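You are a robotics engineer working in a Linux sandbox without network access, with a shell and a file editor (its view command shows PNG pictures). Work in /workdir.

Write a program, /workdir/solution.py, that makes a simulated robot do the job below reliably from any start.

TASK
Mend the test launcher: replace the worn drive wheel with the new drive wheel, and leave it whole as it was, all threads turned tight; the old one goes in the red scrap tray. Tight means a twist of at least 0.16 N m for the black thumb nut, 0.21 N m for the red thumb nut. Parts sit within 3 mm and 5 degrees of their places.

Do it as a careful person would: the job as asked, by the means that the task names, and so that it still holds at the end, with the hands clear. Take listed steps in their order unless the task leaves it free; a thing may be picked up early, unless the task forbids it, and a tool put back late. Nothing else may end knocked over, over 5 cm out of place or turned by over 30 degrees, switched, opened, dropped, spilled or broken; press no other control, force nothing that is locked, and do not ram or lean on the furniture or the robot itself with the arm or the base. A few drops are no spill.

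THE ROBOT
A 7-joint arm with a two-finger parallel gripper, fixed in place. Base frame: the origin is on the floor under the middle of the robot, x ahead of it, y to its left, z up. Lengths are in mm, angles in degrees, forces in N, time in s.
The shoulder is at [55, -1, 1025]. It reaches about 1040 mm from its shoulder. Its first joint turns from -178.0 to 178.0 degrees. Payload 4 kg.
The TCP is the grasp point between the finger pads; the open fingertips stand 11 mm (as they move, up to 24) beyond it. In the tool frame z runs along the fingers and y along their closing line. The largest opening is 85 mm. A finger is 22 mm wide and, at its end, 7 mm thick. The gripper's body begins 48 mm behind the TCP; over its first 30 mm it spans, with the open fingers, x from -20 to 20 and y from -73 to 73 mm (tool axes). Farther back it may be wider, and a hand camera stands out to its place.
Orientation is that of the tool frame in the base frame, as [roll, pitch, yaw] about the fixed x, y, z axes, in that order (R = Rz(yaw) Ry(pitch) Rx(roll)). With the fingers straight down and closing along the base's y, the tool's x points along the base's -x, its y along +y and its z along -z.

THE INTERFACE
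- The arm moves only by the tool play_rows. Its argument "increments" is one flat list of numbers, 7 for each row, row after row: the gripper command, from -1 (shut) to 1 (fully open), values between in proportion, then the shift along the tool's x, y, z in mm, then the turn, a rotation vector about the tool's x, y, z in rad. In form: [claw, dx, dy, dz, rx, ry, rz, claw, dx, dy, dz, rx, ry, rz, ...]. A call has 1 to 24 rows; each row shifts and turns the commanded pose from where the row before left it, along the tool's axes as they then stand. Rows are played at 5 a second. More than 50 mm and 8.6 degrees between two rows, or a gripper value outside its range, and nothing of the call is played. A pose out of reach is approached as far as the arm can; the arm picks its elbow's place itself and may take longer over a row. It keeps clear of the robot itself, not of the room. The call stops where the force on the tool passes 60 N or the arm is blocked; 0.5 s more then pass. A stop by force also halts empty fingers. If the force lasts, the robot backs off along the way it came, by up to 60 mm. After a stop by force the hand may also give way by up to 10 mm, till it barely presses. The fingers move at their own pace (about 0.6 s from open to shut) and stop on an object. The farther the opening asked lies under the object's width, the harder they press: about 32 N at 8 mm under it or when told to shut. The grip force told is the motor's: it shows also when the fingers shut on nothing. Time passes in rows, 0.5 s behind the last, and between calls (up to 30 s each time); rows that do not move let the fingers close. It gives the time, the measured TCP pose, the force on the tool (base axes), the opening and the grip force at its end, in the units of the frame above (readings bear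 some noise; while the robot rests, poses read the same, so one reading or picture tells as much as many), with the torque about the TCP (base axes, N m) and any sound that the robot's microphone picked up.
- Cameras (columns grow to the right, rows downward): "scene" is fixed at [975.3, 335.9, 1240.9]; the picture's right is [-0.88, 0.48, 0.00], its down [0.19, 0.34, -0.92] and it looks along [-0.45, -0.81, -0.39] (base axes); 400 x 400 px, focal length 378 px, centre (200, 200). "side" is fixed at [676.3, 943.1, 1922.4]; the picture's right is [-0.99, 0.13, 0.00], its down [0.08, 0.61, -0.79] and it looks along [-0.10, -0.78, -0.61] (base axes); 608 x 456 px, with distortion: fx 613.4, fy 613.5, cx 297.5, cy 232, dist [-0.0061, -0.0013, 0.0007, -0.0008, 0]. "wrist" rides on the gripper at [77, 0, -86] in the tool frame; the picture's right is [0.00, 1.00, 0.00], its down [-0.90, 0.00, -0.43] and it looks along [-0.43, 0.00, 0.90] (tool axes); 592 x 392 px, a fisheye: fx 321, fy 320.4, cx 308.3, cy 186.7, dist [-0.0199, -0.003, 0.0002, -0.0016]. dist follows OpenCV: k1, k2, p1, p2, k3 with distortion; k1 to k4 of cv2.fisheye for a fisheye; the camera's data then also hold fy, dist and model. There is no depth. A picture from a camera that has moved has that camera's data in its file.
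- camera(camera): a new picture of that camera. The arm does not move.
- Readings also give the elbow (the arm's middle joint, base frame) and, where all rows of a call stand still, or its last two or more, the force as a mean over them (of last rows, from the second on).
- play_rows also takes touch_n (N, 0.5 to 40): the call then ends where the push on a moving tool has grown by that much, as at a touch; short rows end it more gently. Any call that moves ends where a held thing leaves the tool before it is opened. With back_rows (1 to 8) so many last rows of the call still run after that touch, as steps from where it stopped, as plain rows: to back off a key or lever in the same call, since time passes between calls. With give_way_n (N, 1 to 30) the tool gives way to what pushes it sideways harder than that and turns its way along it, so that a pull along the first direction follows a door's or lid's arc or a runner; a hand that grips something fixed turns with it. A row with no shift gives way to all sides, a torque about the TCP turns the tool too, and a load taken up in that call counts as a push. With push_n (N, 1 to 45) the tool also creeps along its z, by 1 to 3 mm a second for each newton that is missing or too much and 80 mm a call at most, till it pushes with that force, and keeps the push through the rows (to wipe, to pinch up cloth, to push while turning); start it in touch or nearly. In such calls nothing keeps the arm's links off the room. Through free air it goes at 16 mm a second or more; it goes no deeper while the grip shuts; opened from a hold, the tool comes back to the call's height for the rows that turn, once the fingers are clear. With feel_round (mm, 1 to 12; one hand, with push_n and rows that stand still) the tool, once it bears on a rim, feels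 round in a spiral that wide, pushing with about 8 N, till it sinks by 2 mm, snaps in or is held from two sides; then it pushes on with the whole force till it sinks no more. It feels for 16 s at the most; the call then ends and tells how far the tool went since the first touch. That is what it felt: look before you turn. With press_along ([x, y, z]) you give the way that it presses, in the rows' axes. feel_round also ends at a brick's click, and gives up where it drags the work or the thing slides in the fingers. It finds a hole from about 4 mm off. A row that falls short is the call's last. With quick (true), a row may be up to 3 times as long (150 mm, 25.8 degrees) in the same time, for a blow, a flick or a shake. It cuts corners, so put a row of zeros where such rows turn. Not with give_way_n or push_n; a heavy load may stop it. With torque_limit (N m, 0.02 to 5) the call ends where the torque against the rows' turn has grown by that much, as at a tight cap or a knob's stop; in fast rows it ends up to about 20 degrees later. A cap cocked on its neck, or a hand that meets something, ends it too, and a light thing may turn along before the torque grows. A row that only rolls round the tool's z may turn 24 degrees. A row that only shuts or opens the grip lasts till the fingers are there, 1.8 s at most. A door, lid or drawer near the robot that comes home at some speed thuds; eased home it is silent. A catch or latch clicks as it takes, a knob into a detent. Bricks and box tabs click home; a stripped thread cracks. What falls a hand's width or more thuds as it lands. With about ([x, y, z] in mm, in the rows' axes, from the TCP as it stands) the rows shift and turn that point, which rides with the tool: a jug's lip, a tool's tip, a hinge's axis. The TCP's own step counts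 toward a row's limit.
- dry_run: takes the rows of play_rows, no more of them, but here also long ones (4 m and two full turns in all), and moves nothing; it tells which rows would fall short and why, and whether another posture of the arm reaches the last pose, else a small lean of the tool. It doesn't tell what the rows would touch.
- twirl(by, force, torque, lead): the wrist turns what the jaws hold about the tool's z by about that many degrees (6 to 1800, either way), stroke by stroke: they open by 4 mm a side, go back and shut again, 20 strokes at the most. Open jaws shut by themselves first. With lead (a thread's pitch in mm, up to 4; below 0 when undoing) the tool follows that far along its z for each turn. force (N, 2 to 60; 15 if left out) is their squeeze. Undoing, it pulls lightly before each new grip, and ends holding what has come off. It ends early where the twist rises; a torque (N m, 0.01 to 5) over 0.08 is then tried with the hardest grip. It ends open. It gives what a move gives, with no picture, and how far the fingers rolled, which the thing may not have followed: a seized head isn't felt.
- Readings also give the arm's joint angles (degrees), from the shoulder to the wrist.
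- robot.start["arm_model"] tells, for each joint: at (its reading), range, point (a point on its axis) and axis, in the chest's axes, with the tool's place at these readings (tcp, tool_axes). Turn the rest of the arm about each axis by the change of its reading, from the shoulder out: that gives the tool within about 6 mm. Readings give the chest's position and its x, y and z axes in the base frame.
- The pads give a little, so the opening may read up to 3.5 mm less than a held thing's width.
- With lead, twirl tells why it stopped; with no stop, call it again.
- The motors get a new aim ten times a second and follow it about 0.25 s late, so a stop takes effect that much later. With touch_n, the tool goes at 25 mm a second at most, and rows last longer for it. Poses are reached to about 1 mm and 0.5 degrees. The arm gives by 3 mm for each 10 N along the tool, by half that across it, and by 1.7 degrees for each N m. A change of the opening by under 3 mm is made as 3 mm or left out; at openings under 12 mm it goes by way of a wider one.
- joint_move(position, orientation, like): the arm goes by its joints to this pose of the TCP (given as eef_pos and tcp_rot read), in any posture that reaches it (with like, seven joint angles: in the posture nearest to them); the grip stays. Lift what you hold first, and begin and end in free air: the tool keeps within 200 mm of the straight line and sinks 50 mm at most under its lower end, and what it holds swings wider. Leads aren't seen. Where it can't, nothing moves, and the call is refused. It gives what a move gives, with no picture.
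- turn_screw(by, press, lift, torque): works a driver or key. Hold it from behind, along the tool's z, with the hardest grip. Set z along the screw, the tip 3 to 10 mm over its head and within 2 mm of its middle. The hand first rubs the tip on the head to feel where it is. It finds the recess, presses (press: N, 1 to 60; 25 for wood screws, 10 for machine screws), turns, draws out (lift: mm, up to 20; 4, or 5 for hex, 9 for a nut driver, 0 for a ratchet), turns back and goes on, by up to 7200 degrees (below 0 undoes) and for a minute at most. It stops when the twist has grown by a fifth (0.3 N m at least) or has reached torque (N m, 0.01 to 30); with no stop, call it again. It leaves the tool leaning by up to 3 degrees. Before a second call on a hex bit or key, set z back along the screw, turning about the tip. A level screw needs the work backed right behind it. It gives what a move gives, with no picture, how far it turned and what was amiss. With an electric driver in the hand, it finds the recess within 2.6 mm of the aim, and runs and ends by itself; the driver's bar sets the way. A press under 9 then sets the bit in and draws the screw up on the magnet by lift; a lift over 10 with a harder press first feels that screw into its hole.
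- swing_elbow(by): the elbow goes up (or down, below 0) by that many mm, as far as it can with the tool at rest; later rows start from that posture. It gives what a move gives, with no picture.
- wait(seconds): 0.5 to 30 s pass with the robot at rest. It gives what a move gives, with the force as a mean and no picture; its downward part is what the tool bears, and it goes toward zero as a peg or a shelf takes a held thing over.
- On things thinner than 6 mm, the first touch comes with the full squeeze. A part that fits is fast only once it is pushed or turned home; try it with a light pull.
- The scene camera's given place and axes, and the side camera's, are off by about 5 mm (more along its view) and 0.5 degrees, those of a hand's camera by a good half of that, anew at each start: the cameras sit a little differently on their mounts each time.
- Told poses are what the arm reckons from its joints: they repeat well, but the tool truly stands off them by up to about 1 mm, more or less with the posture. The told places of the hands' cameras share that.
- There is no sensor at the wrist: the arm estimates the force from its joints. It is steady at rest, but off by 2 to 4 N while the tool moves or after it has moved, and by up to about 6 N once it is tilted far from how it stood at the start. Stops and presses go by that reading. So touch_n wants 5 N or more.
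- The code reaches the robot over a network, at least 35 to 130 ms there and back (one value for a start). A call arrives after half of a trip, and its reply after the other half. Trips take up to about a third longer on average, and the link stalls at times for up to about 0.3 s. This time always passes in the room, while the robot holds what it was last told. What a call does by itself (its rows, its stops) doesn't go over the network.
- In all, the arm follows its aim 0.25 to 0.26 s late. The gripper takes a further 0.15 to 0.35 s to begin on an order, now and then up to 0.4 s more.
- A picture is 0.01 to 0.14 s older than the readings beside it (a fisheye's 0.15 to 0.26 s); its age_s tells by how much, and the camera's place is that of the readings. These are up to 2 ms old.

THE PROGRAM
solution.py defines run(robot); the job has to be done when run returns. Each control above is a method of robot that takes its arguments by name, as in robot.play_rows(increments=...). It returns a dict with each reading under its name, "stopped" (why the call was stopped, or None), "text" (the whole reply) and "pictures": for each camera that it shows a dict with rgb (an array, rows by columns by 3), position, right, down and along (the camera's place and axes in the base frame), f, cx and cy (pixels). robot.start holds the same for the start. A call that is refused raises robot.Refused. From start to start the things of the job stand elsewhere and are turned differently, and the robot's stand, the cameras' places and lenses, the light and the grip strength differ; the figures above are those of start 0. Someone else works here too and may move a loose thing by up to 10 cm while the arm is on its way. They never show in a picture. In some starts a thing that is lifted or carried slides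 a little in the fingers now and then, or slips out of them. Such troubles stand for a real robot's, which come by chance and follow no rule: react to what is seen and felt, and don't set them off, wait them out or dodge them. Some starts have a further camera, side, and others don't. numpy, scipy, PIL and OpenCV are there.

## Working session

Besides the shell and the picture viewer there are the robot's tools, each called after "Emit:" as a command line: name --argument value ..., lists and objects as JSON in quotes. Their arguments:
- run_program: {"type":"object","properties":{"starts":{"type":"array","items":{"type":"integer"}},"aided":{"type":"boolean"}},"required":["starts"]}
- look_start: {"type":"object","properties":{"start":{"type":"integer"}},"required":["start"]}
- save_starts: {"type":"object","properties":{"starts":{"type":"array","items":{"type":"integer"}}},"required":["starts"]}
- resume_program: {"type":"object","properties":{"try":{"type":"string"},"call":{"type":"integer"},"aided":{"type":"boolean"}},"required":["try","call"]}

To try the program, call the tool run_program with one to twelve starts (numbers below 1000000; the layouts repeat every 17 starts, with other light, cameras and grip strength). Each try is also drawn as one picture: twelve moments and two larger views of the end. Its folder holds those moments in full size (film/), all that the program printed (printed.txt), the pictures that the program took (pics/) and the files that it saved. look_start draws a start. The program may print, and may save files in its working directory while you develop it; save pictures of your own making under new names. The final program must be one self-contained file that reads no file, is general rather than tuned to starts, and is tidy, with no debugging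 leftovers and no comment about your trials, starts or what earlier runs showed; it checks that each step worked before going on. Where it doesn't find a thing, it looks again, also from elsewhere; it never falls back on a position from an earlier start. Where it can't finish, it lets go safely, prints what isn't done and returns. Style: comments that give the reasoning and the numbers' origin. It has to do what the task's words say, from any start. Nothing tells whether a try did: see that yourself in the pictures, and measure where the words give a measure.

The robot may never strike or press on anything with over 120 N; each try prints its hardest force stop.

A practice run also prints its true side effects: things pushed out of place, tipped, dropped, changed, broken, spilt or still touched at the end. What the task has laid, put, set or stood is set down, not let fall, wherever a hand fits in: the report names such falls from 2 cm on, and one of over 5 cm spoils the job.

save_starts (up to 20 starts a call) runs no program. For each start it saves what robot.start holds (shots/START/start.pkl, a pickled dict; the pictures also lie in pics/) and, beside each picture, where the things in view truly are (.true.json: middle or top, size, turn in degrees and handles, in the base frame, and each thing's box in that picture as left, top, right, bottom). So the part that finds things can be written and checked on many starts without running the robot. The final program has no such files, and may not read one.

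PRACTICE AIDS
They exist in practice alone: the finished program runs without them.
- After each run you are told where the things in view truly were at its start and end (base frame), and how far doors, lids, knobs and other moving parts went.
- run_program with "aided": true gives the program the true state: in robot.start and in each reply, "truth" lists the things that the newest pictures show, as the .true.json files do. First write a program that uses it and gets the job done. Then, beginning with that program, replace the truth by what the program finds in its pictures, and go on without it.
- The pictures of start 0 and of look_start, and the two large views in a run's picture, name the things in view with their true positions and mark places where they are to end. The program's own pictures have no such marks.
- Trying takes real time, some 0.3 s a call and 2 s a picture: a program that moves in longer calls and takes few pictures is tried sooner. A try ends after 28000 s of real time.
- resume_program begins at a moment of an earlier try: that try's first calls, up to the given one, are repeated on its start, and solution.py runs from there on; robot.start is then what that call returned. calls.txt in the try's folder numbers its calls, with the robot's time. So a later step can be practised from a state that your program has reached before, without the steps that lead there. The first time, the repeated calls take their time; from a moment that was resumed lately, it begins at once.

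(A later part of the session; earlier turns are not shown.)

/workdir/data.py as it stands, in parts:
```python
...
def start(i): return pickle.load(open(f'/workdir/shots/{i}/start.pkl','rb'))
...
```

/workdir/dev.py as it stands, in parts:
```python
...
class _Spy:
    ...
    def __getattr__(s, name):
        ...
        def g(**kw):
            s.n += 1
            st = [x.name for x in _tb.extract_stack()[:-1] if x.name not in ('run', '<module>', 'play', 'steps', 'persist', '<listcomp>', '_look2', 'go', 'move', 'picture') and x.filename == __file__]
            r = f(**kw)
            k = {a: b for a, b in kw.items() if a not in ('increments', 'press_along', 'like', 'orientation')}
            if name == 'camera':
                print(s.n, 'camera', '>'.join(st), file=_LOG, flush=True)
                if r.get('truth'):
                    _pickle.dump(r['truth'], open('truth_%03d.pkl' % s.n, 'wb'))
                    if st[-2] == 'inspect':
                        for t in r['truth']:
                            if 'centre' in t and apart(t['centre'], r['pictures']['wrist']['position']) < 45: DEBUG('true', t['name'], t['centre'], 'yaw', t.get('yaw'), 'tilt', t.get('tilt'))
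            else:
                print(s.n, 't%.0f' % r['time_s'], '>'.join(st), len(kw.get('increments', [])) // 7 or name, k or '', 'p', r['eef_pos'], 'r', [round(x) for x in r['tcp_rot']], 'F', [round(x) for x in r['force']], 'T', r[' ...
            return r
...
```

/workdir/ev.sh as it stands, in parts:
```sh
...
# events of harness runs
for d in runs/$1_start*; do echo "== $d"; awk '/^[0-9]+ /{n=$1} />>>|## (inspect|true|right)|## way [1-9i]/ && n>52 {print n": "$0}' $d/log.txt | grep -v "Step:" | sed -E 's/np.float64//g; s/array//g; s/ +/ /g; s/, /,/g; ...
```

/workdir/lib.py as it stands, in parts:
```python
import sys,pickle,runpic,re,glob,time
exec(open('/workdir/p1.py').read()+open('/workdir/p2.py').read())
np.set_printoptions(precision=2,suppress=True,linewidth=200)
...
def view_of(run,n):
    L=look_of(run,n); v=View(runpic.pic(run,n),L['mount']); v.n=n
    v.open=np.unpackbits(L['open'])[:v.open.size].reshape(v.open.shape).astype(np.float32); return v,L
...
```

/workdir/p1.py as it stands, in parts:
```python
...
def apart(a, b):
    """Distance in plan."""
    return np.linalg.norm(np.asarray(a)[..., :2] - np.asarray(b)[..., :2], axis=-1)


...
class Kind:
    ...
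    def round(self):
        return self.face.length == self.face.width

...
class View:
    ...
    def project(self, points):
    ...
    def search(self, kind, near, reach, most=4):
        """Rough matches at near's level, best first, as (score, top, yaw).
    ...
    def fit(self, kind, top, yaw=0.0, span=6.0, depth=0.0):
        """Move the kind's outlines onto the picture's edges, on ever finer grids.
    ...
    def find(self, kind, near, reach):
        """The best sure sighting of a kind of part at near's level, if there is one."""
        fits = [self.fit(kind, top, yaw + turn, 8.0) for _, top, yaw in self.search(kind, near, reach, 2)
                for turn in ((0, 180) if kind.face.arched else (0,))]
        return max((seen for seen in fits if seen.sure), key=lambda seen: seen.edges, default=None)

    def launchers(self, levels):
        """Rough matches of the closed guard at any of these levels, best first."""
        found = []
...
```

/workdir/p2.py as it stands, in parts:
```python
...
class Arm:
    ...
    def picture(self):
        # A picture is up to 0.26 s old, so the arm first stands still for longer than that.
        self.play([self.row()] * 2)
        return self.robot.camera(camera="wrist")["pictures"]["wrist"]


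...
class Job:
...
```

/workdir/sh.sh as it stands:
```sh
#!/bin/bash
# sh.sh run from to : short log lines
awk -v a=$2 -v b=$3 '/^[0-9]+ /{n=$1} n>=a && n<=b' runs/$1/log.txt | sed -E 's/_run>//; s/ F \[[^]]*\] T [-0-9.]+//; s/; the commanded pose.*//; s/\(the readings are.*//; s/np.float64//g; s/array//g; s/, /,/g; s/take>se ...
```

View /workdir/runs/024_start4/film.png

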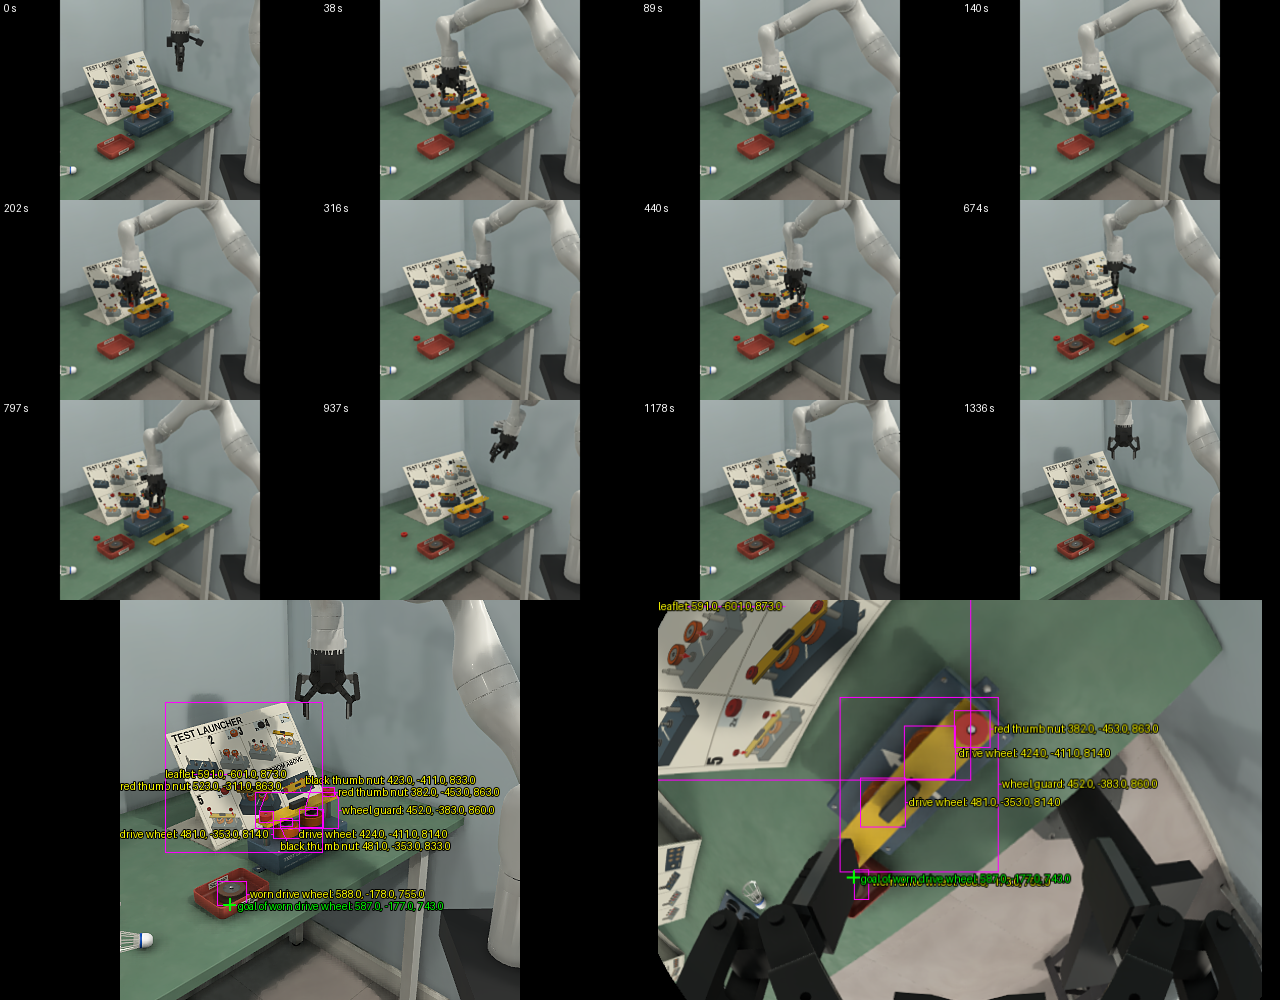

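```bash
cd /workdir && grep -n -E "## true drive|## inspect [0-9]+ new wheel" runs/02[03]_start*/log.txt | sed -E 's/np.float64//g; s/array//g; s/ +/ /g; s/runs.//; s/.log.txt//' | cut -c1-200
```

```text
020_start11:47: ## true drive wheel [357.0, -475.0, 751.0] yaw 130.0 tilt 0
020_start11:48: ## inspect 45 new wheel [ 366.02 -472.31 739.66] [None, (([ 357. , -475. , 761.7]), 0, 0.78, 1.0)]
020_start11:481: ## true drive wheel [303.0, -563.0, 751.0] yaw 102.0 tilt 180
020_start11:482: ## inspect 390 new wheel [ 302.62 -561.97 739.66] [None, (([ 303.3, -563.9, 761.7]), 0, 0.77, 1.0)]
020_start11:518: ## inspect 422 new wheel [ 670.96 -180.64 769.66] [None, None]
020_start11:522: ## true drive wheel [703.0, -138.0, 751.0] yaw 100.0 tilt 180
020_start11:523: ## inspect 425 new wheel [ 690.29 -151.64 739.66] [None, (([ 703.9, -138.4, 761.7]), 0, 0.78, 1.0)]
020_start16:47: ## true drive wheel [583.0, -581.0, 751.0] yaw -124.0 tilt 0
020_start16:48: ## inspect 45 new wheel [ 579.15 -578.57 739.66] [None, (([ 582.6, -581.9, 761.7]), 0, 0.79, 1.0)]
020_start6:47: ## true drive wheel [231.0, -505.0, 751.0] yaw -148.0 tilt 0
020_start6:48: ## inspect 45 new wheel [ 247.63 -486.42 739.56] [None, (([ 231.1, -504.9, 761.6]), 0, 0.74, 1.0)]
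020_start8:47: ## true drive wheel [307.0, -411.0, 751.0] yaw -8.0 tilt 0
020_start8:48: ## inspect 45 new wheel [ 305.37 -411.62 739.46] [None, (([ 307.4, -410.5, 761.5]), 0, 0.73, 1.0)]
020_start8:243: ## true drive wheel [253.0, -419.0, 751.0] yaw -22.0 tilt 180
020_start8:244: ## inspect 200 new wheel [ 268.88 -411.99 739.46] [None, (([ 252.8, -418.7, 761.5]), 0, 0.74, 1.0)]
020_start8:280: ## inspect 231 new wheel [ 418.81 -436.45 870.46] [None, None]
020_start8:286: ## true drive wheel [323.0, -548.0, 751.0] yaw 0.0 tilt 180
020_start8:287: ## inspect 236 new wheel [ 324.79 -547.94 739.46] [None, (([ 323.5, -547.6, 761.5]), 0, 0.73, 1.0)]
023_start16:50: ## true drive wheel [583.0, -581.0, 751.0] yaw -124.0 tilt 0
023_start16:51: ## inspect 43 new wheel [ 579.39 -581.58 739.96] [None, (([ 582.6, -581.8, 762. ]), 0, 0.79, 1.0)]
023_start16:544: ## true drive wheel [288.0, -525.0, 769.0] yaw -38.0 tilt 90
023_start16:545: ## inspect 372 new wheel [ 285.11 -520.78 739.96] [(([ 287.3, -525.8, 798. ]), 53, 0.69, 0.86), None]
023_start16:580: ## true drive wheel [256.0, -579.0, 751.0] yaw -131.0 tilt 0
023_start16:581: ## inspect 401 new wheel [ 256.16 -579.58 739.96] [None, (([ 255.4, -579.3, 762. ]), 0, 0.79, 1.0)]
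023_start16:625: ## true drive wheel [504.0, -305.0, 769.0] yaw -128.0 tilt 90
023_start16:626: ## inspect 435 new wheel [ 499.54 -305.09 739.96] [(([ 503.8, -306.2, 798. ]), 142, 0.7, 0.89), None]
023_start16:653: ## true drive wheel [677.0, -167.0, 769.0] yaw -15.0 tilt 90
023_start16:654: ## inspect 456 new wheel [ 679.08 -167.92 739.96] [(([ 677.6, -168.1, 798. ]), 75, 0.74, 0.89), None]
023_start16:685: ## true drive wheel [241.0, -589.0, 751.0] yaw -64.0 tilt 180
023_start16:686: ## inspect 481 new wheel [ 240.45 -589.64 739.96] [None, (([ 240. , -589.9, 762. ]), 0, 0.79, 1.0)]
023_start8:49: ## true drive wheel [307.0, -411.0, 751.0] yaw -8.0 tilt 0
023_start8:50: ## inspect 42 new wheel [ 305.32 -413.04 739.26] [None, (([ 307.3, -410.6, 761.3]), 0, 0.72, 1.0)]
023_start8:946: ## inspect 634 new wheel [ 334.81 -543.82 739.26] [None, (([ 333.3, -547. , 761.3]), 0, 0.7, 1.0)]
023_start8:987: ## true drive wheel [244.0, -465.0, 751.0] yaw -142.0 tilt 0
023_start8:988: ## inspect 665 new wheel [ 261.15 -452.97 739.26] [None, (([ 244.3, -464.9, 761.3]), 0, 0.73, 1.0)]
```

```bash
cd /workdir && cat > tq5.py <<'E'
from lib import *
ims=[]
for run,n,top in [('020_start11',45,[357,-475,762]),('020_start11',390,[303,-563,762]),('020_start11',425,[703,-138,762]),('023_start16',43,[583,-581,762]),('023_start16',481,[241,-589,762]),('023_start16',372,[288,-525,798]),('023_start16',435,[504,-305,798]),('023_start16',456,[677,-167,798])]:
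    v,L=view_of(run,n); p=v.project(np.array(top,float)).astype(int); rgb=np.asarray(v.picture['rgb'])
    c=cv2.getRectSubPix(rgb,(150,150),(float(p[0]),float(p[1]))); ims.append(cv2.resize(c,None,fx=2,fy=2,interpolation=cv2.INTER_CUBIC))
im=np.vstack([np.hstack(ims[:4]),np.hstack(ims[4:])]); cv2.imwrite('v/m.png',im[...,::-1])
E
python3 tq5.py
```

```text
(no output)
```

View /workdir/v/m.png

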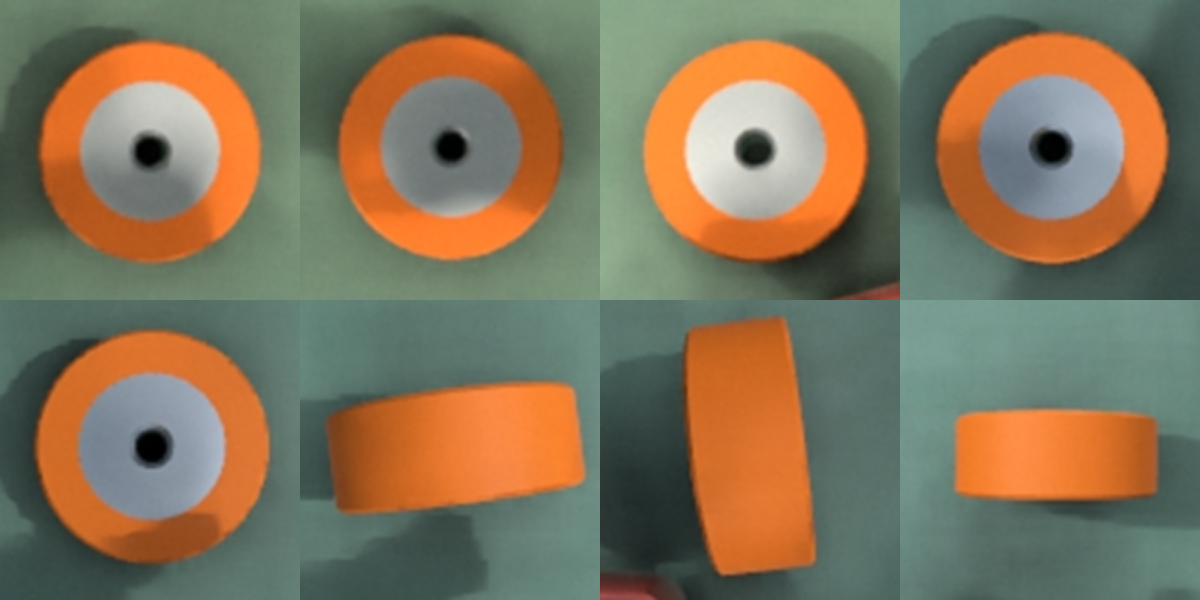

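```bash
cd /workdir && grep -E "^[0-9]+ t.*left the tool" runs/01[45]_*/log.txt runs/024*/log.txt | sed -E 's/runs.//; s/.log.txt//; s/ F \[[^]]*\] T [-0-9.]+//; s/ el \[[^]]*\] j \[[^]]*\]//; s/: the held.*one//' | cut -c1-200; for d in runs/01[45]_* runs/024*; do echo -n "$(basename $d):$(grep -c 'Trying' $d/printed.txt) "; done
```

```text
014_start11:426 t993 fasten>put_on>carry_over>travel 5  p [280.2, -531.5, 911.2] r [-180, 0, -75] op 0.0 stopped in row 5 
014_start4:190 t450 scrap>take 11 {'touch_n': 20} p [423.9, -411.2, 849.8] r [-180, 0, 0] op 7.3 stopped in row 6 
015_start101:221 t521 put_on>carry_over>travel 4  p [580.6, -578.7, 878.6] r [180, -15, -45] op 2.8 stopped in row 4 heard: thud 
015_start109:72 t184 remove>park>carry_over>travel 14  p [352.5, -478.8, 914.4] r [-180, 0, -23] op 0.0 stopped in row 12 heard: thud 
015_start109:468 t988 fasten>put_on>carry_over>travel 5  p [354.3, -542.0, 879.1] r [-180, 0, -105] op 0.0 stopped in row 4  
015_start110:167 t422 remove>park>carry_over>travel 17  p [459.0, -376.8, 914.9] r [180, 0, 50] op 0.0 stopped in row 1  
015_start4:104 t280 remove>park>carry_over>travel 3  p [267.1, -438.2, 826.4] r [-180, 0, 45] op 0.0 stopped in row 3 heard: thud 
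024_start4:90 t206 remove>park>carry_over>travel 3  p [629.0, -306.0, 812.5] r [180, 0, 60] op 0.0 stopped in row 3 heard: thud
014_start0:4 014_start10:0 014_start11:3 014_start12:0 014_start16:1 014_start2:1 014_start3:0 014_start4:6 014_start5:0 014_start6:1 014_start7:5 014_start8:0 015_start101:8 015_start102:1 015_start103:0 015_start104:0 015_start105:0 015_start106:0 015_start107:0 015_start108:4 015_start109:5 015_start110:8 015_start111:0 015_start4:3 024_start101:0 024_start109:0 024_start110:0 024_start4:1 
```

```bash
cd /workdir && cat > e5.py <<'E'

# ---- harness: the whole job, with parts let fall at random moments of a carry
_CHANCE = {'red nut': 0.3, 'black nut': 0.5, 'guard': 0.25, 'worn wheel': 0.3, 'new wheel': 0.4}
_init, _grip = Job.__init__, Job.grip
class _Slippy:
    def __init__(s, robot, job):
        s.r, s.job, s.start, s.left, s.count = robot, job, robot.start, None, 0
        s.rng = np.random.default_rng(int(abs(robot.start['pictures']['scene']['rgb'].sum())) % 9999)
    def __getattr__(s, name): return getattr(s.r, name)
    def play_rows(s, **kw):
        rows = np.array(kw['increments']).reshape(-1, 7)
        part = s.job.held
        who = [x.name for x in _tb.extract_stack()]
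        if part and s.left is not None and abs(rows[:, 1:]).max() > 0 and ('travel' in who or 'lift' in who):
            if s.left < len(rows):
                rows = rows[:s.left + 3]
                rows[s.left:, 0] = min((part.kind.girth + 16) / 42.5 - 1, 1)
                s.left = None; s.count += 1
                s.r.play_rows(increments=[float(x) for x in rows.ravel()])
                s.r.play_rows(increments=[float(rows[-1, 0]), 0, 0, 0, 0, 0, 0] * 3)
                r = dict(s.r.play_rows(increments=[-1.0, 0, 0, 0, 0, 0, 0]))
                r['stopped'] = 'LET FALL ' + part.name + ' at ' + str(np.round(r['eef_pos']))
                return r
            s.left -= len(rows)
        return s.r.play_rows(**kw)
def _init2(self, robot): _init(self, _Slippy(robot, self))
def _grip2(self, part):
    _grip(self, part); s = self.robot
    s.left = int(s.rng.integers(4, 28)) if s.rng.random() < _CHANCE[part.name] and s.count < 6 else None
Job.__init__, Job.grip = _init2, _grip2
E
python3 - <<'E'
import re
s=open('/workdir/p1.py').read()
old='''        fits = [self.fit(kind, top, yaw + turn, 8.0) for _, top, yaw in self.search(kind, near, reach, 2)
                for turn in ((0, 180) if kind.face.arched else (0,))]
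        return max((seen for seen in fits if seen.sure), key=lambda seen: seen.edges, default=None)
'''
new='''        fits = [self.fit(kind, top, yaw + turn, 8.0) for _, top, yaw in self.search(kind, near, reach, 2)
                for turn in ((0, 180) if kind.face.arched else (0,))]
        # A part on its edge is a plain rectangle, which many things half resemble.
        fits = [seen for seen in fits if seen.sure and seen.edges > 0.36 * kind.face.arched]
        return max(fits, key=lambda seen: seen.edges, default=None)
'''
assert old in s; open('/workdir/p1.py','w').write(s.replace(old,new))
s=open('/workdir/dev.py').read()
s=s.replace("if 'centre' in t and apart(t['centre'], r['pictures']['wrist']['position']) < 45:","if 'centre' in t and apart(t['centre'], r['pictures']['wrist']['position']) < 45 and 'leaflet' not in t['name']:")
open('/workdir/dev.py','w').write(s)
E
cat p1.py p2.py dev.py e5.py > solution.py; python3 -c "import ast;ast.parse(open('solution.py').read())"
```

```text
(no output)
```

Emit:
run_program --starts '[0,1,3,5,7,9,12,14]' --aided true

```text
start 0: the program ran to its end; ended at 1671 s after 864 calls; force stops 0; side effects: none; picture: runs/025_start0/film.png
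truly, at the start (base frame, mm): wheel guard middle [594.0, -382.0, 860.0], turned -135.0 degrees; drive wheel middle [623.0, -353.0, 814.0], turned -135.0 degrees; drive wheel middle [512.0, -620.0, 751.0], turned 77.0 degrees; red thumb nut middle [665.0, -311.0, 863.0], turned -135.0 degrees; black thumb nut middle [565.0, -411.0, 833.0], turned -135.0 degrees; red thumb nut middle [523.0, -453.0, 863.0], turned -135.0 degrees; worn drive wheel middle [565.0, -411.0, 814.0], turned -135.0 degrees; red scrap tray top [717.0, -246.0, 745.0], turned 148.0 degrees
truly, at the end (base frame, mm): wheel guard middle [594.0, -383.0, 860.0], turned 45.0 degrees; drive wheel middle [623.0, -353.0, 814.0], turned -135.0 degrees; drive wheel middle [565.0, -411.0, 814.0], turned 33.0 degrees; red thumb nut middle [665.0, -311.0, 863.0], turned 128.0 degrees; red thumb nut middle [523.0, -453.0, 863.0], turned -35.0 degrees; worn drive wheel middle [718.0, -246.0, 757.0], turned -90.0 degrees; red scrap tray top [717.0, -246.0, 745.0], turned 148.0 degrees; scrap tray middle [718.0, -246.0, 757.0], turned 148.0 degrees; leaflet middle [890.0, -568.0, 873.0], turned -134.0 degrees
Step: find the launcher, the new wheel and the tray.
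Step: take off the red nuts and the guard.
Trying again: LET FALL guard at [ 490. -301.  819.].
Step: take the worn wheel off and put it in the tray.
Step: fit the new wheel and tighten the black nuts.
Trying again: LET FALL black nut at [ 539. -394.  905.].
Trying again: the jaws did not shut on the black nut.
Trying again: the jaws did not shut on the black nut.
Trying again: the jaws did not shut on the black nut.
Trying again: the jaws did not shut on the black nut.
Trying again: the jaws did not shut on the black nut.
Step: fit the guard and tighten the red nuts.
Trying again: the guard has shifted in the fingers.
Trying again: LET FALL red nut at [ 447. -526.  934.].
Done: the new wheel is in, the launcher is whole and tight, the worn wheel is in the tray.

start 1: the program ran to its end; ended at 420 s after 245 calls; force stops 0; side effects: none; picture: runs/025_start1/film.png
truly, at the start (base frame, mm): wheel guard middle [523.0, -382.0, 860.0], turned -135.0 degrees; drive wheel middle [552.0, -353.0, 814.0], turned -135.0 degrees; drive wheel middle [353.0, -525.0, 751.0], turned 78.0 degrees; black thumb nut middle [552.0, -353.0, 833.0], turned -135.0 degrees; red thumb nut middle [594.0, -311.0, 863.0], turned -135.0 degrees; black thumb nut middle [494.0, -411.0, 833.0], turned -135.0 degrees; red thumb nut middle [452.0, -453.0, 863.0], turned -135.0 degrees; worn drive wheel middle [494.0, -411.0, 814.0], turned -135.0 degrees; red scrap tray top [658.0, -177.0, 743.0], turned -135.0 degrees
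truly, at the end (base frame, mm): wheel guard middle [523.0, -382.0, 860.0], turned -135.0 degrees; drive wheel middle [552.0, -353.0, 814.0], turned -135.0 degrees; drive wheel middle [353.0, -525.0, 751.0], turned 78.0 degrees; black thumb nut middle [552.0, -353.0, 833.0], turned -135.0 degrees; red thumb nut middle [662.0, -219.0, 758.0], turned -127.0 degrees; black thumb nut middle [494.0, -411.0, 833.0], turned -135.0 degrees; red thumb nut middle [452.0, -453.0, 863.0], turned -135.0 degrees; worn drive wheel middle [494.0, -411.0, 814.0], turned -135.0 degrees; red scrap tray top [658.0, -177.0, 743.0], turned -135.0 degrees; leaflet middle [603.0, -578.0, 873.0], turned -126.0 degrees; scrap tray middle [658.0, -177.0, 755.0], turned -135.0 degrees
Step: find the launcher, the new wheel and the tray.
Step: take off the red nuts and the guard.
Trying again: LET FALL red nut at [675. -97. 911.].
Trying again: the red nut is not to be seen.
Trying again: the red nut is not to be seen.
Trying again: the red nut is not to be seen.
Trying again: the red nut is not to be seen.
Trying again: the red nut is not to be seen.
Trying again: the red nut is not to be seen.
Trying again: the red nut is not to be seen.
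Not done: take off the red nuts and the guard, and all that follows it (it kept going wrong).

start 3: the program ran to its end; ended at 755 s after 374 calls; force stops 0; side effects: none; picture: runs/025_start3/film.png
truly, at the start (base frame, mm): wheel guard middle [417.0, -346.0, 860.0], turned -135.0 degrees; drive wheel middle [446.0, -317.0, 814.0], turned -135.0 degrees; drive wheel middle [247.0, -522.0, 751.0], turned 170.0 degrees; red thumb nut middle [488.0, -276.0, 863.0], turned -135.0 degrees; red thumb nut middle [346.0, -417.0, 863.0], turned -135.0 degrees; worn drive wheel middle [388.0, -375.0, 814.0], turned -135.0 degrees; red scrap tray top [552.0, -141.0, 743.0], turned -135.0 degrees; scrap tray middle [552.0, -141.0, 755.0], turned -135.0 degrees
truly, at the end (base frame, mm): wheel guard middle [521.0, -439.0, 752.0], turned -135.0 degrees; drive wheel middle [446.0, -317.0, 814.0], turned -135.0 degrees; drive wheel middle [247.0, -522.0, 751.0], turned 170.0 degrees; black thumb nut middle [446.0, -317.0, 833.0], turned -135.0 degrees; red thumb nut middle [346.0, -232.0, 747.0], turned -141.0 degrees; black thumb nut middle [197.0, -544.0, 747.0], turned 88.0 degrees; red thumb nut middle [261.0, -323.0, 747.0], turned -128.0 degrees; worn drive wheel middle [388.0, -375.0, 814.0], turned -135.0 degrees; red scrap tray top [552.0, -141.0, 743.0], turned -135.0 degrees; leaflet middle [564.0, -631.0, 873.0], turned -152.0 degrees; scrap tray middle [552.0, -141.0, 755.0], turned -135.0 degrees
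Step: find the launcher, the new wheel and the tray.
Step: take off the red nuts and the guard.
Step: take the worn wheel off and put it in the tray.
Trying again: LET FALL black nut at [ 237. -393.  907.].
Trying again: the jaws did not shut on the black nut.
Trying again: the jaws did not shut on the black nut.
Trying again: the jaws did not shut on the black nut.
Trying again: the jaws did not shut on the black nut.
Trying again: the jaws did not shut on the black nut.
Trying again: the jaws did not shut on the black nut.
Trying again: the jaws did not shut on the black nut.
Not done: take the worn wheel off and put it in the tray, and all that follows it (it kept going wrong).

start 5: the program ran to its end; ended at 915 s after 477 calls; force stops 0; side effects: none; picture: runs/025_start5/film.png
truly, at the start (base frame, mm): wheel guard middle [594.0, -382.0, 860.0], turned -135.0 degrees; drive wheel middle [623.0, -353.0, 814.0], turned -135.0 degrees; drive wheel middle [404.0, -522.0, 751.0], turned -166.0 degrees; black thumb nut middle [623.0, -353.0, 833.0], turned -135.0 degrees; red thumb nut middle [665.0, -311.0, 863.0], turned -135.0 degrees; black thumb nut middle [565.0, -411.0, 833.0], turned -135.0 degrees; red thumb nut middle [523.0, -453.0, 863.0], turned -135.0 degrees; worn drive wheel middle [565.0, -411.0, 814.0], turned -135.0 degrees; red scrap tray top [728.0, -251.0, 745.0], turned -25.0 degrees
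truly, at the end (base frame, mm): wheel guard middle [507.0, -287.0, 752.0], turned -135.0 degrees; drive wheel middle [623.0, -353.0, 814.0], turned -135.0 degrees; drive wheel middle [404.0, -522.0, 751.0], turned -166.0 degrees; black thumb nut middle [623.0, -353.0, 833.0], turned -135.0 degrees; red thumb nut middle [414.0, -429.0, 747.0], turned -142.0 degrees; black thumb nut middle [236.0, -559.0, 747.0], turned -82.0 degrees; red thumb nut middle [294.0, -510.0, 747.0], turned -130.0 degrees; worn drive wheel middle [565.0, -411.0, 814.0], turned -136.0 degrees; red scrap tray top [728.0, -251.0, 745.0], turned -25.0 degrees; scrap tray middle [728.0, -251.0, 757.0], turned -25.0 degrees; leaflet middle [894.0, -496.0, 873.0], turned -129.0 degrees
Step: find the launcher, the new wheel and the tray.
Step: take off the red nuts and the guard.
Trying again: LET FALL red nut at [ 342. -450.  811.].
Step: take the worn wheel off and put it in the tray.
Trying again: LET FALL black nut at [ 341. -449.  908.].
Trying again: the jaws did not shut on the black nut.
Trying again: the jaws did not shut on the black nut.
Trying again: the jaws did not shut on the black nut.
Trying again: the jaws did not shut on the black nut.
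Trying again: the jaws did not shut on the black nut.
Trying again: LET FALL worn wheel at [ 565. -411.  863.].
Trying again: LET FALL worn wheel at [ 566. -412.  868.].
Trying again: stopped in row 6: the held thing left the tool; the commanded pose is now the measured one.
Trying again: stopped in row 5: the arm was blocked (hand on something outside); the commanded pose is now the measured one.
Trying again: stopped in row 5: the arm was blocked (hand on something outside); the commanded pose is now the measured one.
Trying again: stopped in row 5: the arm was blocked (hand on something outside); the commanded pose is now the measured one.
Trying again: stopped in row 4: the arm was blocked (hand on something outside); the commanded pose is now the measured one.
Trying again: stopped in row 3: the arm was blocked (hand on something outside); the commanded pose is now the measured one.
Not done: take the worn wheel off and put it in the tray, and all that follows it (it kept going wrong).

start 7: the program ran to its end; ended at 1267 s after 530 calls; force stops 0; side effects: none; picture: runs/025_start7/film.png
truly, at the start (base frame, mm): wheel guard middle [523.0, -453.0, 860.0], turned -135.0 degrees; drive wheel middle [552.0, -424.0, 814.0], turned -135.0 degrees; drive wheel middle [379.0, -578.0, 751.0], turned 176.0 degrees; black thumb nut middle [552.0, -424.0, 833.0], turned -135.0 degrees; red thumb nut middle [594.0, -382.0, 863.0], turned -135.0 degrees; black thumb nut middle [494.0, -482.0, 833.0], turned -135.0 degrees; red thumb nut middle [453.0, -523.0, 863.0], turned -135.0 degrees; worn drive wheel middle [494.0, -482.0, 814.0], turned -135.0 degrees; red scrap tray top [658.0, -247.0, 743.0], turned -135.0 degrees; scrap tray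 middle [658.0, -247.0, 755.0], turned -135.0 degrees
truly, at the end (base frame, mm): wheel guard middle [523.0, -453.0, 860.0], turned -135.0 degrees; drive wheel middle [552.0, -424.0, 814.0], turned -135.0 degrees; drive wheel middle [494.0, -482.0, 814.0], turned -154.0 degrees; red thumb nut middle [594.0, -382.0, 863.0], turned -171.0 degrees; red thumb nut middle [453.0, -523.0, 863.0], turned 172.0 degrees; worn drive wheel middle [657.0, -248.0, 755.0], turned -180.0 degrees; red scrap tray top [658.0, -248.0, 743.0], turned -135.0 degrees; leaflet middle [681.0, -556.0, 873.0], turned -131.0 degrees; scrap tray middle [658.0, -248.0, 755.0], turned -135.0 degrees
Step: find the launcher, the new wheel and the tray.
Step: take off the red nuts and the guard.
Step: take the worn wheel off and put it in the tray.
Step: fit the new wheel and tighten the black nuts.
Step: fit the guard and tighten the red nuts.
Done: the new wheel is in, the launcher is whole and tight, the worn wheel is in the tray.

start 9: the program ran to its end; ended at 565 s after 296 calls; force stops 0; side effects: guard nut on the floor; picture: runs/025_start9/film.png
truly, at the start (base frame, mm): wheel guard middle [382.0, -453.0, 860.0], turned -135.0 degrees; drive wheel middle [411.0, -424.0, 814.0], turned -135.0 degrees; drive wheel middle [420.0, -547.0, 751.0], turned 108.0 degrees; black thumb nut middle [411.0, -424.0, 833.0], turned -135.0 degrees; red thumb nut middle [452.0, -382.0, 863.0], turned -135.0 degrees; black thumb nut middle [353.0, -482.0, 833.0], turned -135.0 degrees; red thumb nut middle [311.0, -523.0, 863.0], turned -135.0 degrees; worn drive wheel middle [353.0, -482.0, 814.0], turned -135.0 degrees; red scrap tray top [516.0, -248.0, 743.0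], turned -135.0 degrees; scrap tray middle [516.0, -248.0, 755.0], turned -135.0 degrees
truly, at the end (base frame, mm): 
Step: find the launcher, the new wheel and the tray.
Step: take off the red nuts and the guard.
Trying again: LET FALL red nut at [ 214. -561.  911.].
Trying again: the red nut is not to be seen.
Trying again: the red nut is not to be seen.
Trying again: the red nut is not to be seen.
Trying again: the red nut is not to be seen.
Trying again: the red nut is not to be seen.
Trying again: the red nut is not to be seen.
Trying again: the red nut is not to be seen.
Not done: take off the red nuts and the guard, and all that follows it (it kept going wrong).

start 12: the program ran to its end; ended at 979 s after 515 calls; force stops 0; side effects: shaft nut on the floor; picture: runs/025_start12/film.png
truly, at the start (base frame, mm): wheel guard middle [417.0, -488.0, 860.0], turned -135.0 degrees; drive wheel middle [446.0, -459.0, 814.0], turned -135.0 degrees; drive wheel middle [568.0, -467.0, 751.0], turned -156.0 degrees; black thumb nut middle [446.0, -459.0, 833.0], turned -135.0 degrees; red thumb nut middle [488.0, -417.0, 863.0], turned -135.0 degrees; black thumb nut middle [388.0, -517.0, 833.0], turned -135.0 degrees; red thumb nut middle [346.0, -559.0, 863.0], turned -135.0 degrees; worn drive wheel middle [388.0, -517.0, 814.0], turned -135.0 degrees; red scrap tray top [551.0, -283.0, 743.0], turned -135.0 degrees; scrap tray middle [551.0, -283.0, 755.0], turned -135.0 degrees; used cork middle [688.0, -133.0, 753.0], turned 15.0 degrees; used frame middle [714.0, -126.0, 757.0], turned 15.0 degrees
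truly, at the end (base frame, mm): wheel guard middle [334.0, -389.0, 752.0], turned -135.0 degrees; drive wheel middle [446.0, -459.0, 814.0], turned -135.0 degrees; drive wheel middle [568.0, -467.0, 751.0], turned -156.0 degrees; black thumb nut middle [446.0, -459.0, 833.0], turned -135.0 degrees; red thumb nut middle [652.0, -200.0, 747.0], turned -137.0 degrees; black thumb nut middle [-324.0, -42.0, 14.0], turned 134.0 degrees; red thumb nut middle [232.0, -531.0, 747.0], turned -128.0 degrees; worn drive wheel middle [388.0, -517.0, 814.0], turned -135.0 degrees; red scrap tray top [550.0, -281.0, 743.0], turned -135.0 degrees; scrap tray middle [550.0, -281.0, 755.0], turned -135.0 degrees
Step: find the launcher, the new wheel and the tray.
Step: take off the red nuts and the guard.
Trying again: LET FALL red nut at [ 605. -389.  912.].
Step: take the worn wheel off and put it in the tray.
Trying again: LET FALL black nut at [ 253. -604.  812.].
Trying again: the jaws did not shut on the black nut.
Trying again: the black nut is not to be seen.
Trying again: the black nut is not to be seen.
Trying again: the black nut is not to be seen.
Trying again: the jaws did not shut on the black nut.
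Trying again: the jaws did not shut on the black nut.
Trying again: the black nut is not to be seen.
Not done: take the worn wheel off and put it in the tray, and all that follows it (it kept going wrong).

start 14: the program ran to its end; ended at 1122 s after 595 calls; force stops 0; side effects: none; picture: runs/025_start14/film.png
truly, at the start (base frame, mm): wheel guard middle [488.0, -347.0, 860.0], turned -135.0 degrees; drive wheel middle [517.0, -318.0, 814.0], turned -135.0 degrees; drive wheel middle [460.0, -232.0, 751.0], turned 133.0 degrees; black thumb nut middle [517.0, -318.0, 833.0], turned -135.0 degrees; red thumb nut middle [559.0, -276.0, 863.0], turned -135.0 degrees; black thumb nut middle [459.0, -376.0, 833.0], turned -135.0 degrees; red thumb nut middle [417.0, -417.0, 863.0], turned -135.0 degrees; worn drive wheel middle [459.0, -376.0, 814.0], turned -135.0 degrees; red scrap tray top [639.0, -222.0, 743.0], turned -82.0 degrees
truly, at the end (base frame, mm): wheel guard middle [72.0, -191.0, 59.0], turned -154.0 degrees; drive wheel middle [517.0, -318.0, 814.0], turned -135.0 degrees; drive wheel middle [459.0, -376.0, 814.0], turned 178.0 degrees; black thumb nut middle [517.0, -318.0, 833.0], turned -135.0 degrees; red thumb nut middle [555.0, -103.0, 747.0], turned -29.0 degrees; black thumb nut middle [459.0, -376.0, 833.0], turned -148.0 degrees; red thumb nut middle [319.0, -447.0, 747.0], turned -111.0 degrees; worn drive wheel middle [638.0, -222.0, 755.0], turned -135.0 degrees; red scrap tray top [639.0, -222.0, 743.0], turned -82.0 degrees; scrap tray middle [639.0, -222.0, 755.0], turned -82.0 degrees
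Step: find the launcher, the new wheel and the tray.
Step: take off the red nuts and the guard.
Trying again: LET FALL red nut at [ 521. -170.  812.].
Step: take the worn wheel off and put it in the tray.
Step: fit the new wheel and tighten the black nuts.
Step: fit the guard and tighten the red nuts.
Trying again: LET FALL guard at [ 304. -347.  929.].
Trying again: LET FALL guard at [ 460. -348.  929.].
Trying again: the guard is not to be seen.
Trying again: the guard is not to be seen.
Trying again: the guard is not to be seen.
Trying again: the guard is not to be seen.
Trying again: the guard is not to be seen.
Trying again: the guard is not to be seen.
Not done: fit the guard and tighten the red nuts, and all that follows it (it kept going wrong).
```

```bash
cd /workdir; for s in 0 3 5 12; do echo "== $s"; awk '/^[0-9]+ /{n=$1} />>>|## (inspect|true|right)|## fit [0-9]+ seize black/ && n>52 {print n": "$0}' runs/025_start$s/log.txt | grep -v "Step:" | sed -E 's/np.float64//g; s/array//g; s/ +/ /g; s/, /,/g; s/## //; s/; the commanded.*//; s/Trying again: //; s/ thumb nut//; s/\(\(//g' | awk '/LET FALL black/{f=1} f' | cut -c1-170 | head -14; done
```

```text
== 0
353: >>> LET FALL black nut at [ 539. -394. 905.].
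376: >>> the jaws did not shut on the black nut.
398: >>> the jaws did not shut on the black nut.
415: >>> the jaws did not shut on the black nut.
435: >>> the jaws did not shut on the black nut.
459: >>> the jaws did not shut on the black nut.
473: true black [460.0,-355.0,747.0] yaw 146.0 tilt 0
473: inspect 473 black nut [ 460.25 -354.28 739.56] [None,None,[ 459.6,-355.1,754.6]),0,0.42,1.0)]
477: fit 477 seize black 29.6 from [ 459.65 -355.1 754.56] d [0. 0.15 0. ] dyaw 0.0 e 0.49 c 1.0
576: >>> the guard has shifted in the fingers.
704: >>> LET FALL red nut at [ 447. -526. 934.].
718: true red [510.0,-587.0,747.0] yaw -128.0 tilt 180
718: inspect 718 red nut [ 513.69 -576.88 739.56] [[ 509.6,-587. ,749.6]),0,0.69,0.98),None,[ 509.5,-586.7,754.6]),0,0.67,0.71)]
733: right red nut 3 tipped True middle [ 6.16 -0. 24.3 ] opening 29.6
== 3
220: >>> LET FALL black nut at [ 237. -393. 907.].
240: >>> the jaws did not shut on the black nut.
263: >>> the jaws did not shut on the black nut.
287: >>> the jaws did not shut on the black nut.
309: >>> the jaws did not shut on the black nut.
332: >>> the jaws did not shut on the black nut.
352: >>> the jaws did not shut on the black nut.
372: >>> the jaws did not shut on the black nut.
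372: >>> Not done: take the worn wheel off and put it in the tray,and all that follows it (it kept going wrong).
== 5
258: >>> LET FALL black nut at [ 341. -449. 908.].
283: >>> the jaws did not shut on the black nut.
303: >>> the jaws did not shut on the black nut.
323: >>> the jaws did not shut on the black nut.
346: >>> the jaws did not shut on the black nut.
366: >>> the jaws did not shut on the black nut.
380: true black [343.0,-449.0,747.0] yaw -159.0 tilt 0
380: inspect 380 black nut [ 343.02 -449.41 739.56] [None,None,[ 342.4,-449. ,754.6]),0,0.39,1.0)]
384: fit 384 seize black 29.6 from [ 342.44 -449.04 754.56] d [0.18 0.18 0. ] dyaw 0.0 e 0.45 c 1.0
422: >>> LET FALL worn wheel at [ 565. -411. 863.].
448: >>> LET FALL worn wheel at [ 566. -412. 868.].
470: >>> stopped in row 6: the held thing left the tool
471: >>> stopped in row 5: the arm was blocked (hand on something outside)
472: >>> stopped in row 5: the arm was blocked (hand on something outside)
== 12
251: >>> LET FALL black nut at [ 253. -604. 812.].
264: true worn drive wheel [388.0,-517.0,814.0] yaw -135.0 tilt 0
264: inspect 264 black nut [ 392.76 -515.82 824.66] [None,None,[ 388.5,-518.5,839.7]),0,0.25,1.0)]
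279: >>> the jaws did not shut on the black nut.
293: inspect 293 black nut [ 506.93 -394.65 739.66] [None,None,None]
298: true wheel guard [334.0,-389.0,752.0] yaw -135.0 tilt 0
298: inspect 298 black nut [ 329.33 -394.65 747.66] [None,None,None]
317: inspect 317 black nut [ 347.94 -300.17 739.66] [None,None,None]
322: inspect 322 black nut [ 234.47 -413.64 739.66] [None,None,None]
326: inspect 326 black nut [ 396.68 -354.78 739.66] [None,None,None]
330: inspect 330 black nut [ 287.84 -454.59 747.66] [None,None,None]
330: >>> the black nut is not to be seen.
343: true worn drive wheel [388.0,-517.0,814.0] yaw -135.0 tilt 0
343: inspect 343 black nut [ 394.82 -515.72 824.66] [None,None,None]
```

```bash
cd /workdir && grep -h "fit [0-9]* " runs/025_start{0,3,5,12}/log.txt | grep -E "spot_on|<listcomp>" | head -3; ./sh.sh 025_start5 415 477 190 | grep -v -E "camera|## way|>look |centre" | tail -42; echo; ./sh.sh 025_start14 455 500 170 | grep -E "LET|inspect|true|fit|grip|lift" | head -20
```

```text
   ## fit 175 spot_on_pin yellow 228 from [ 593.81 -381.85  875.56] d [-3.34  1.77  0.  ] dyaw 1.17 e 0.13 c 0.0
   ## fit 178 spot_on_pin yellow 228 from [ 593.81 -381.85  875.56] d [-2.66  2.88  0.  ] dyaw -0.95 e 0.13 c 0.0
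   ## fit 181 spot_on_pin yellow 228 from [ 593.81 -381.85  875.56] d [0.89 3.04 0.  ] dyaw 0.88 e 0.08 c 0.0
434 t858 scrap>look>play_rows 2  p [565.1,-410.0,874.5] r [180,0,-90] el [336,-211,1262] j [-36,56,7,49,-6,76,-48] op 84.9  
   ## fit 435 seize brown 58 from [ 564.88 -410.62  826.56] d [-0.08 -0.9   0.  ] dyaw 0.0 e 0.38 c 1.0
436 t860 scrap>lower>jaws>play_rows 1  p [565.1,-410.0,874.5] r [180,0,-90] el [336,-211,1262] j [-36,56,7,49,-6,76,-48] op 75.9  
437 t861 scrap>lower>play_rows 1  p [564.8,-411.0,855.8] r [180,0,-90] el [340,-213,1256] j [-36,57,7,50,-6,74,-48] op 75.9  
440 t865 scrap>lower>play_rows 7 {'touch_n': 10} p [564.9,-411.0,829.4] r [180,0,-90] el [344,-217,1247] j [-36,58,7,52,-7,70,-47] op 75.9  
445 t870 scrap>_grip2>grip>pinch>jaws>play_rows 1  p [565.2,-411.6,830.0] r [180,0,-90] el [345,-217,1246] j [-36,58,7,52,-7,71,-47] op 58.0  
446 t873 scrap>take>lift>play_rows 10  p [565.7,-411.6,868.0] r [180,0,-90] el [338,-212,1259] j [-36,56,8,49,-6,76,-48] op 74.1  
447 t874 scrap>take>lift>play_rows 3  p [565.6,-411.6,867.9] r [180,0,-90] el [338,-212,1259] j [-36,56,8,49,-6,75,-48] op 74.1  
448 t876 scrap>take>lift>play_rows 1  p [565.6,-411.6,867.9] r [180,0,-90] el [338,-212,1259] j [-36,56,8,49,-6,75,-48] op 0.0  
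>>> Trying again: LET FALL worn wheel at [ 566. -412.  868.].
449 t878 scrap>locate>look_from>travel>play_rows 5  p [565.1,-412.3,1037.3] r [-180,0,-90] el [331,-220,1260] j [-38,56,8,18,-7,106,-49] op 0.0  
450 t880 scrap>locate>look_from>travel>play_rows 8  p [452.0,-480.3,1045.2] r [-180,-25,-45] el [163,-154,1403] j [-54,26,-3,78,-2,51,8] op 84.9  
451 t881 scrap>locate>look_from>look>play_rows 2  p [451.9,-480.7,1044.8] r [180,-25,-45] el [164,-154,1402] j [-54,26,-3,78,-2,51,8] op 84.9  
453 t884 scrap>locate>look_from>travel>play_rows 11  p [692.4,-241.0,1044.9] r [180,-25,-45] el [300,-63,1364] j [-14,36,4,61,11,61,-32] op 84.9  
454 t885 scrap>locate>look_from>look>play_rows 2  p [692.2,-240.5,1045.3] r [180,-25,-45] el [299,-64,1365] j [-14,36,4,61,11,61,-32] op 84.9  
456 t888 scrap>locate>look_from>travel>play_rows 6  p [572.1,-359.7,1044.5] r [-180,-25,-45] el [220,-106,1399] j [-32,27,2,77,5,52,-14] op 84.9  
457 t888 scrap>locate>look_from>look>play_rows 2  p [572.1,-360.1,1044.5] r [180,-25,-45] el [220,-105,1399] j [-32,27,2,76,5,52,-14] op 84.9  
   ## fit 452 spot_on_pin brown 58 from [ 564.88 -410.62  826.56] d [-1.07 -0.88  0.  ] dyaw 0.0 e 0.53 c 1.0
   ## fit 455 spot_on_pin brown 58 from [ 564.88 -410.62  826.56] d [-0.09 -0.29  0.  ] dyaw 0.0 e 0.49 c 0.98
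   ## fit 458 spot_on_pin brown 58 from [ 564.88 -410.62  826.56] d [-0.02 -0.28  0.  ] dyaw 0.0 e 0.49 c 0.99
459 t891 scrap>travel>play_rows 8  p [564.1,-411.2,875.2] r [180,0,-90] el [336,-210,1263] j [-36,55,8,49,-7,76,-48] op 84.9  
460 t892 scrap>look>play_rows 2  p [564.1,-410.6,875.1] r [-180,0,-90] el [336,-210,1264] j [-36,55,8,49,-7,76,-47] op 84.9  
   ## fit 461 seize brown 58 from [ 564.88 -410.62  826.56] d [ 0.   -1.23  0.  ] dyaw 0.0 e 0.37 c 1.0
462 t894 scrap>lower>jaws>play_rows 1  p [564.3,-410.5,874.1] r [-180,0,-90] el [336,-210,1263] j [-36,55,8,50,-7,76,-47] op 75.9  
463 t895 scrap>lower>play_rows 1  p [564.7,-411.8,855.8] r [-180,0,-90] el [339,-213,1257] j [-36,56,8,51,-7,73,-47] op 75.9  
464 t897 scrap>lower>play_rows 7 {'touch_n': 10} p [564.5,-411.6,828.8] r [-180,0,-90] el [344,-216,1247] j [-36,58,8,53,-7,70,-47] op 75.9  
469 t902 scrap>_grip2>grip>pinch>jaws>play_rows 1  p [565.0,-411.8,829.2] r [-180,0,-90] el [344,-216,1248] j [-36,58,8,53,-7,70,-47] op 58.0  
470 t904 scrap>take>lift>play_rows 10 {'touch_n': 20} p [564.7,-411.4,850.0] r [-180,0,-90] el [340,-213,1256] j [-36,57,8,52,-7,72,-47] op 13.6 stopped in row 6: the held thing left the too
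>>> Trying again: stopped in row 6: the held thing left the tool
471 t906 scrap>locate>look_from>travel>play_rows 6  p [566.0,-412.6,850.4] r [177,3,-90] el [353,-225,1227] j [-37,61,9,42,-8,82,-48] op 7.6 stopped in row 5: the arm was blocked (hand on so
>>> Trying again: stopped in row 5: the arm was blocked (hand on something outside)
472 t907 scrap>locate>look_from>travel>play_rows 5  p [566.4,-413.5,851.1] r [176,6,-90] el [355,-238,1207] j [-38,64,8,35,-9,88,-47] op 7.6 stopped in row 5: the arm was blocked (hand on so
>>> Trying again: stopped in row 5: the arm was blocked (hand on something outside)
473 t909 scrap>locate>look_from>travel>play_rows 5  p [566.4,-414.4,851.0] r [176,8,-91] el [357,-251,1185] j [-40,68,8,28,-10,94,-47] op 7.6 stopped in row 5: the arm was blocked (hand on s
>>> Trying again: stopped in row 5: the arm was blocked (hand on something outside)
474 t911 scrap>locate>look_from>travel>play_rows 4  p [566.5,-415.4,851.5] r [176,12,-91] el [356,-267,1161] j [-41,71,7,20,-12,100,-48] op 7.6 stopped in row 4: the arm was blocked (hand on
>>> Trying again: stopped in row 4: the arm was blocked (hand on something outside)
475 t913 scrap>locate>look_from>travel>play_rows 3  p [565.9,-416.2,851.3] r [178,14,-92] el [349,-274,1161] j [-43,71,6,21,-14,100,-47] op 7.6 stopped in row 3: the arm was blocked (hand on
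>>> Trying again: stopped in row 3: the arm was blocked (hand on something outside)
>>> Not done: take the worn wheel off and put it in the tray,and all that follows it (it kept going wrong).
476 t914 withdraw>jaws>play_rows 1  p [565.1,-415.9,852.3] r [177,14,-92] el [350,-275,1157] j [-43,72,6,19,-14,101,-48] op 17.2  
477 t915 withdraw>play_rows 1  p [564.9,-415.7,857.9] r [179,14,-91] el [341,-272,1180] j [-43,68,5,26,-14,96,-46] op 17.2  

>>> Trying again: LET FALL guard at [ 460. -348.  929.].
   ## fit 460 spot_on_pin yellow 228 from [ 488.4  -346.62  875.06] d [ 3.64 -2.97  0.  ] dyaw -0.96 e 0.18 c 0.0
   ## fit 463 spot_on_pin yellow 228 from [ 488.4  -346.62  875.06] d [-1.88  2.05  0.  ] dyaw 0.31 e 0.16 c 0.0
   ## fit 466 spot_on_pin yellow 228 from [ 488.4  -346.62  875.06] d [0.37 2.61 0.  ] dyaw -0.8 e 0.07 c 0.0
   ## fit 469 spot_on_pin yellow 228 from [ 488.4  -346.62  877.06] d [ 3.47 -3.35  0.  ] dyaw 1.14 e 0.14 c 0.0
   ## fit 472 spot_on_pin yellow 228 from [ 488.4  -346.62  877.06] d [0.89 1.36 0.  ] dyaw 0.34 e 0.05 c 0.0
   ## fit 475 spot_on_pin yellow 228 from [ 488.4  -346.62  877.06] d [-1.02  0.06  0.  ] dyaw 0.44 e 0.13 c 0.0
   ## fit 478 spot_on_pin yellow 228 from [ 488.4  -346.62  877.06] d [3.  0.2 0. ] dyaw 0.01 e 0.1 c 0.0
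479 t967 put_on>locate><genexpr>>inspect>travel>play_rows 14  p [585.4,-640.7,904.8] r [-180,-25,-60] el [315,-289,1194] j [-48,66,7,26,-3,64,-10] op 85.2  
480 t968 put_on>locate><genexpr>>inspect>look>play_rows 2  p [585.9,-640.5,904.3] r [-180,-25,-60] el [315,-288,1194] j [-48,66,7,26,-3,64,-10] op 85.2  
481 camera put_on>locate><genexpr>>inspect>look
   ## inspect 481 guard [ 603.75 -668.72  740.06] [None]
   ## fit 485 spot_on_pin yellow 228 from [ 488.4  -346.62  876.06] d [-2.7   1.54  0.  ] dyaw 0.78 e 0.16 c 0.0
   ## fit 488 spot_on_pin yellow 228 from [ 488.4  -346.62  876.06] d [-1.9   1.31  0.  ] dyaw 0.15 e 0.16 c 0.0
   ## fit 491 spot_on_pin yellow 228 from [ 488.4  -346.62  876.06] d [0.71 2.93 0.  ] dyaw -0.97 e 0.07 c 0.0
```

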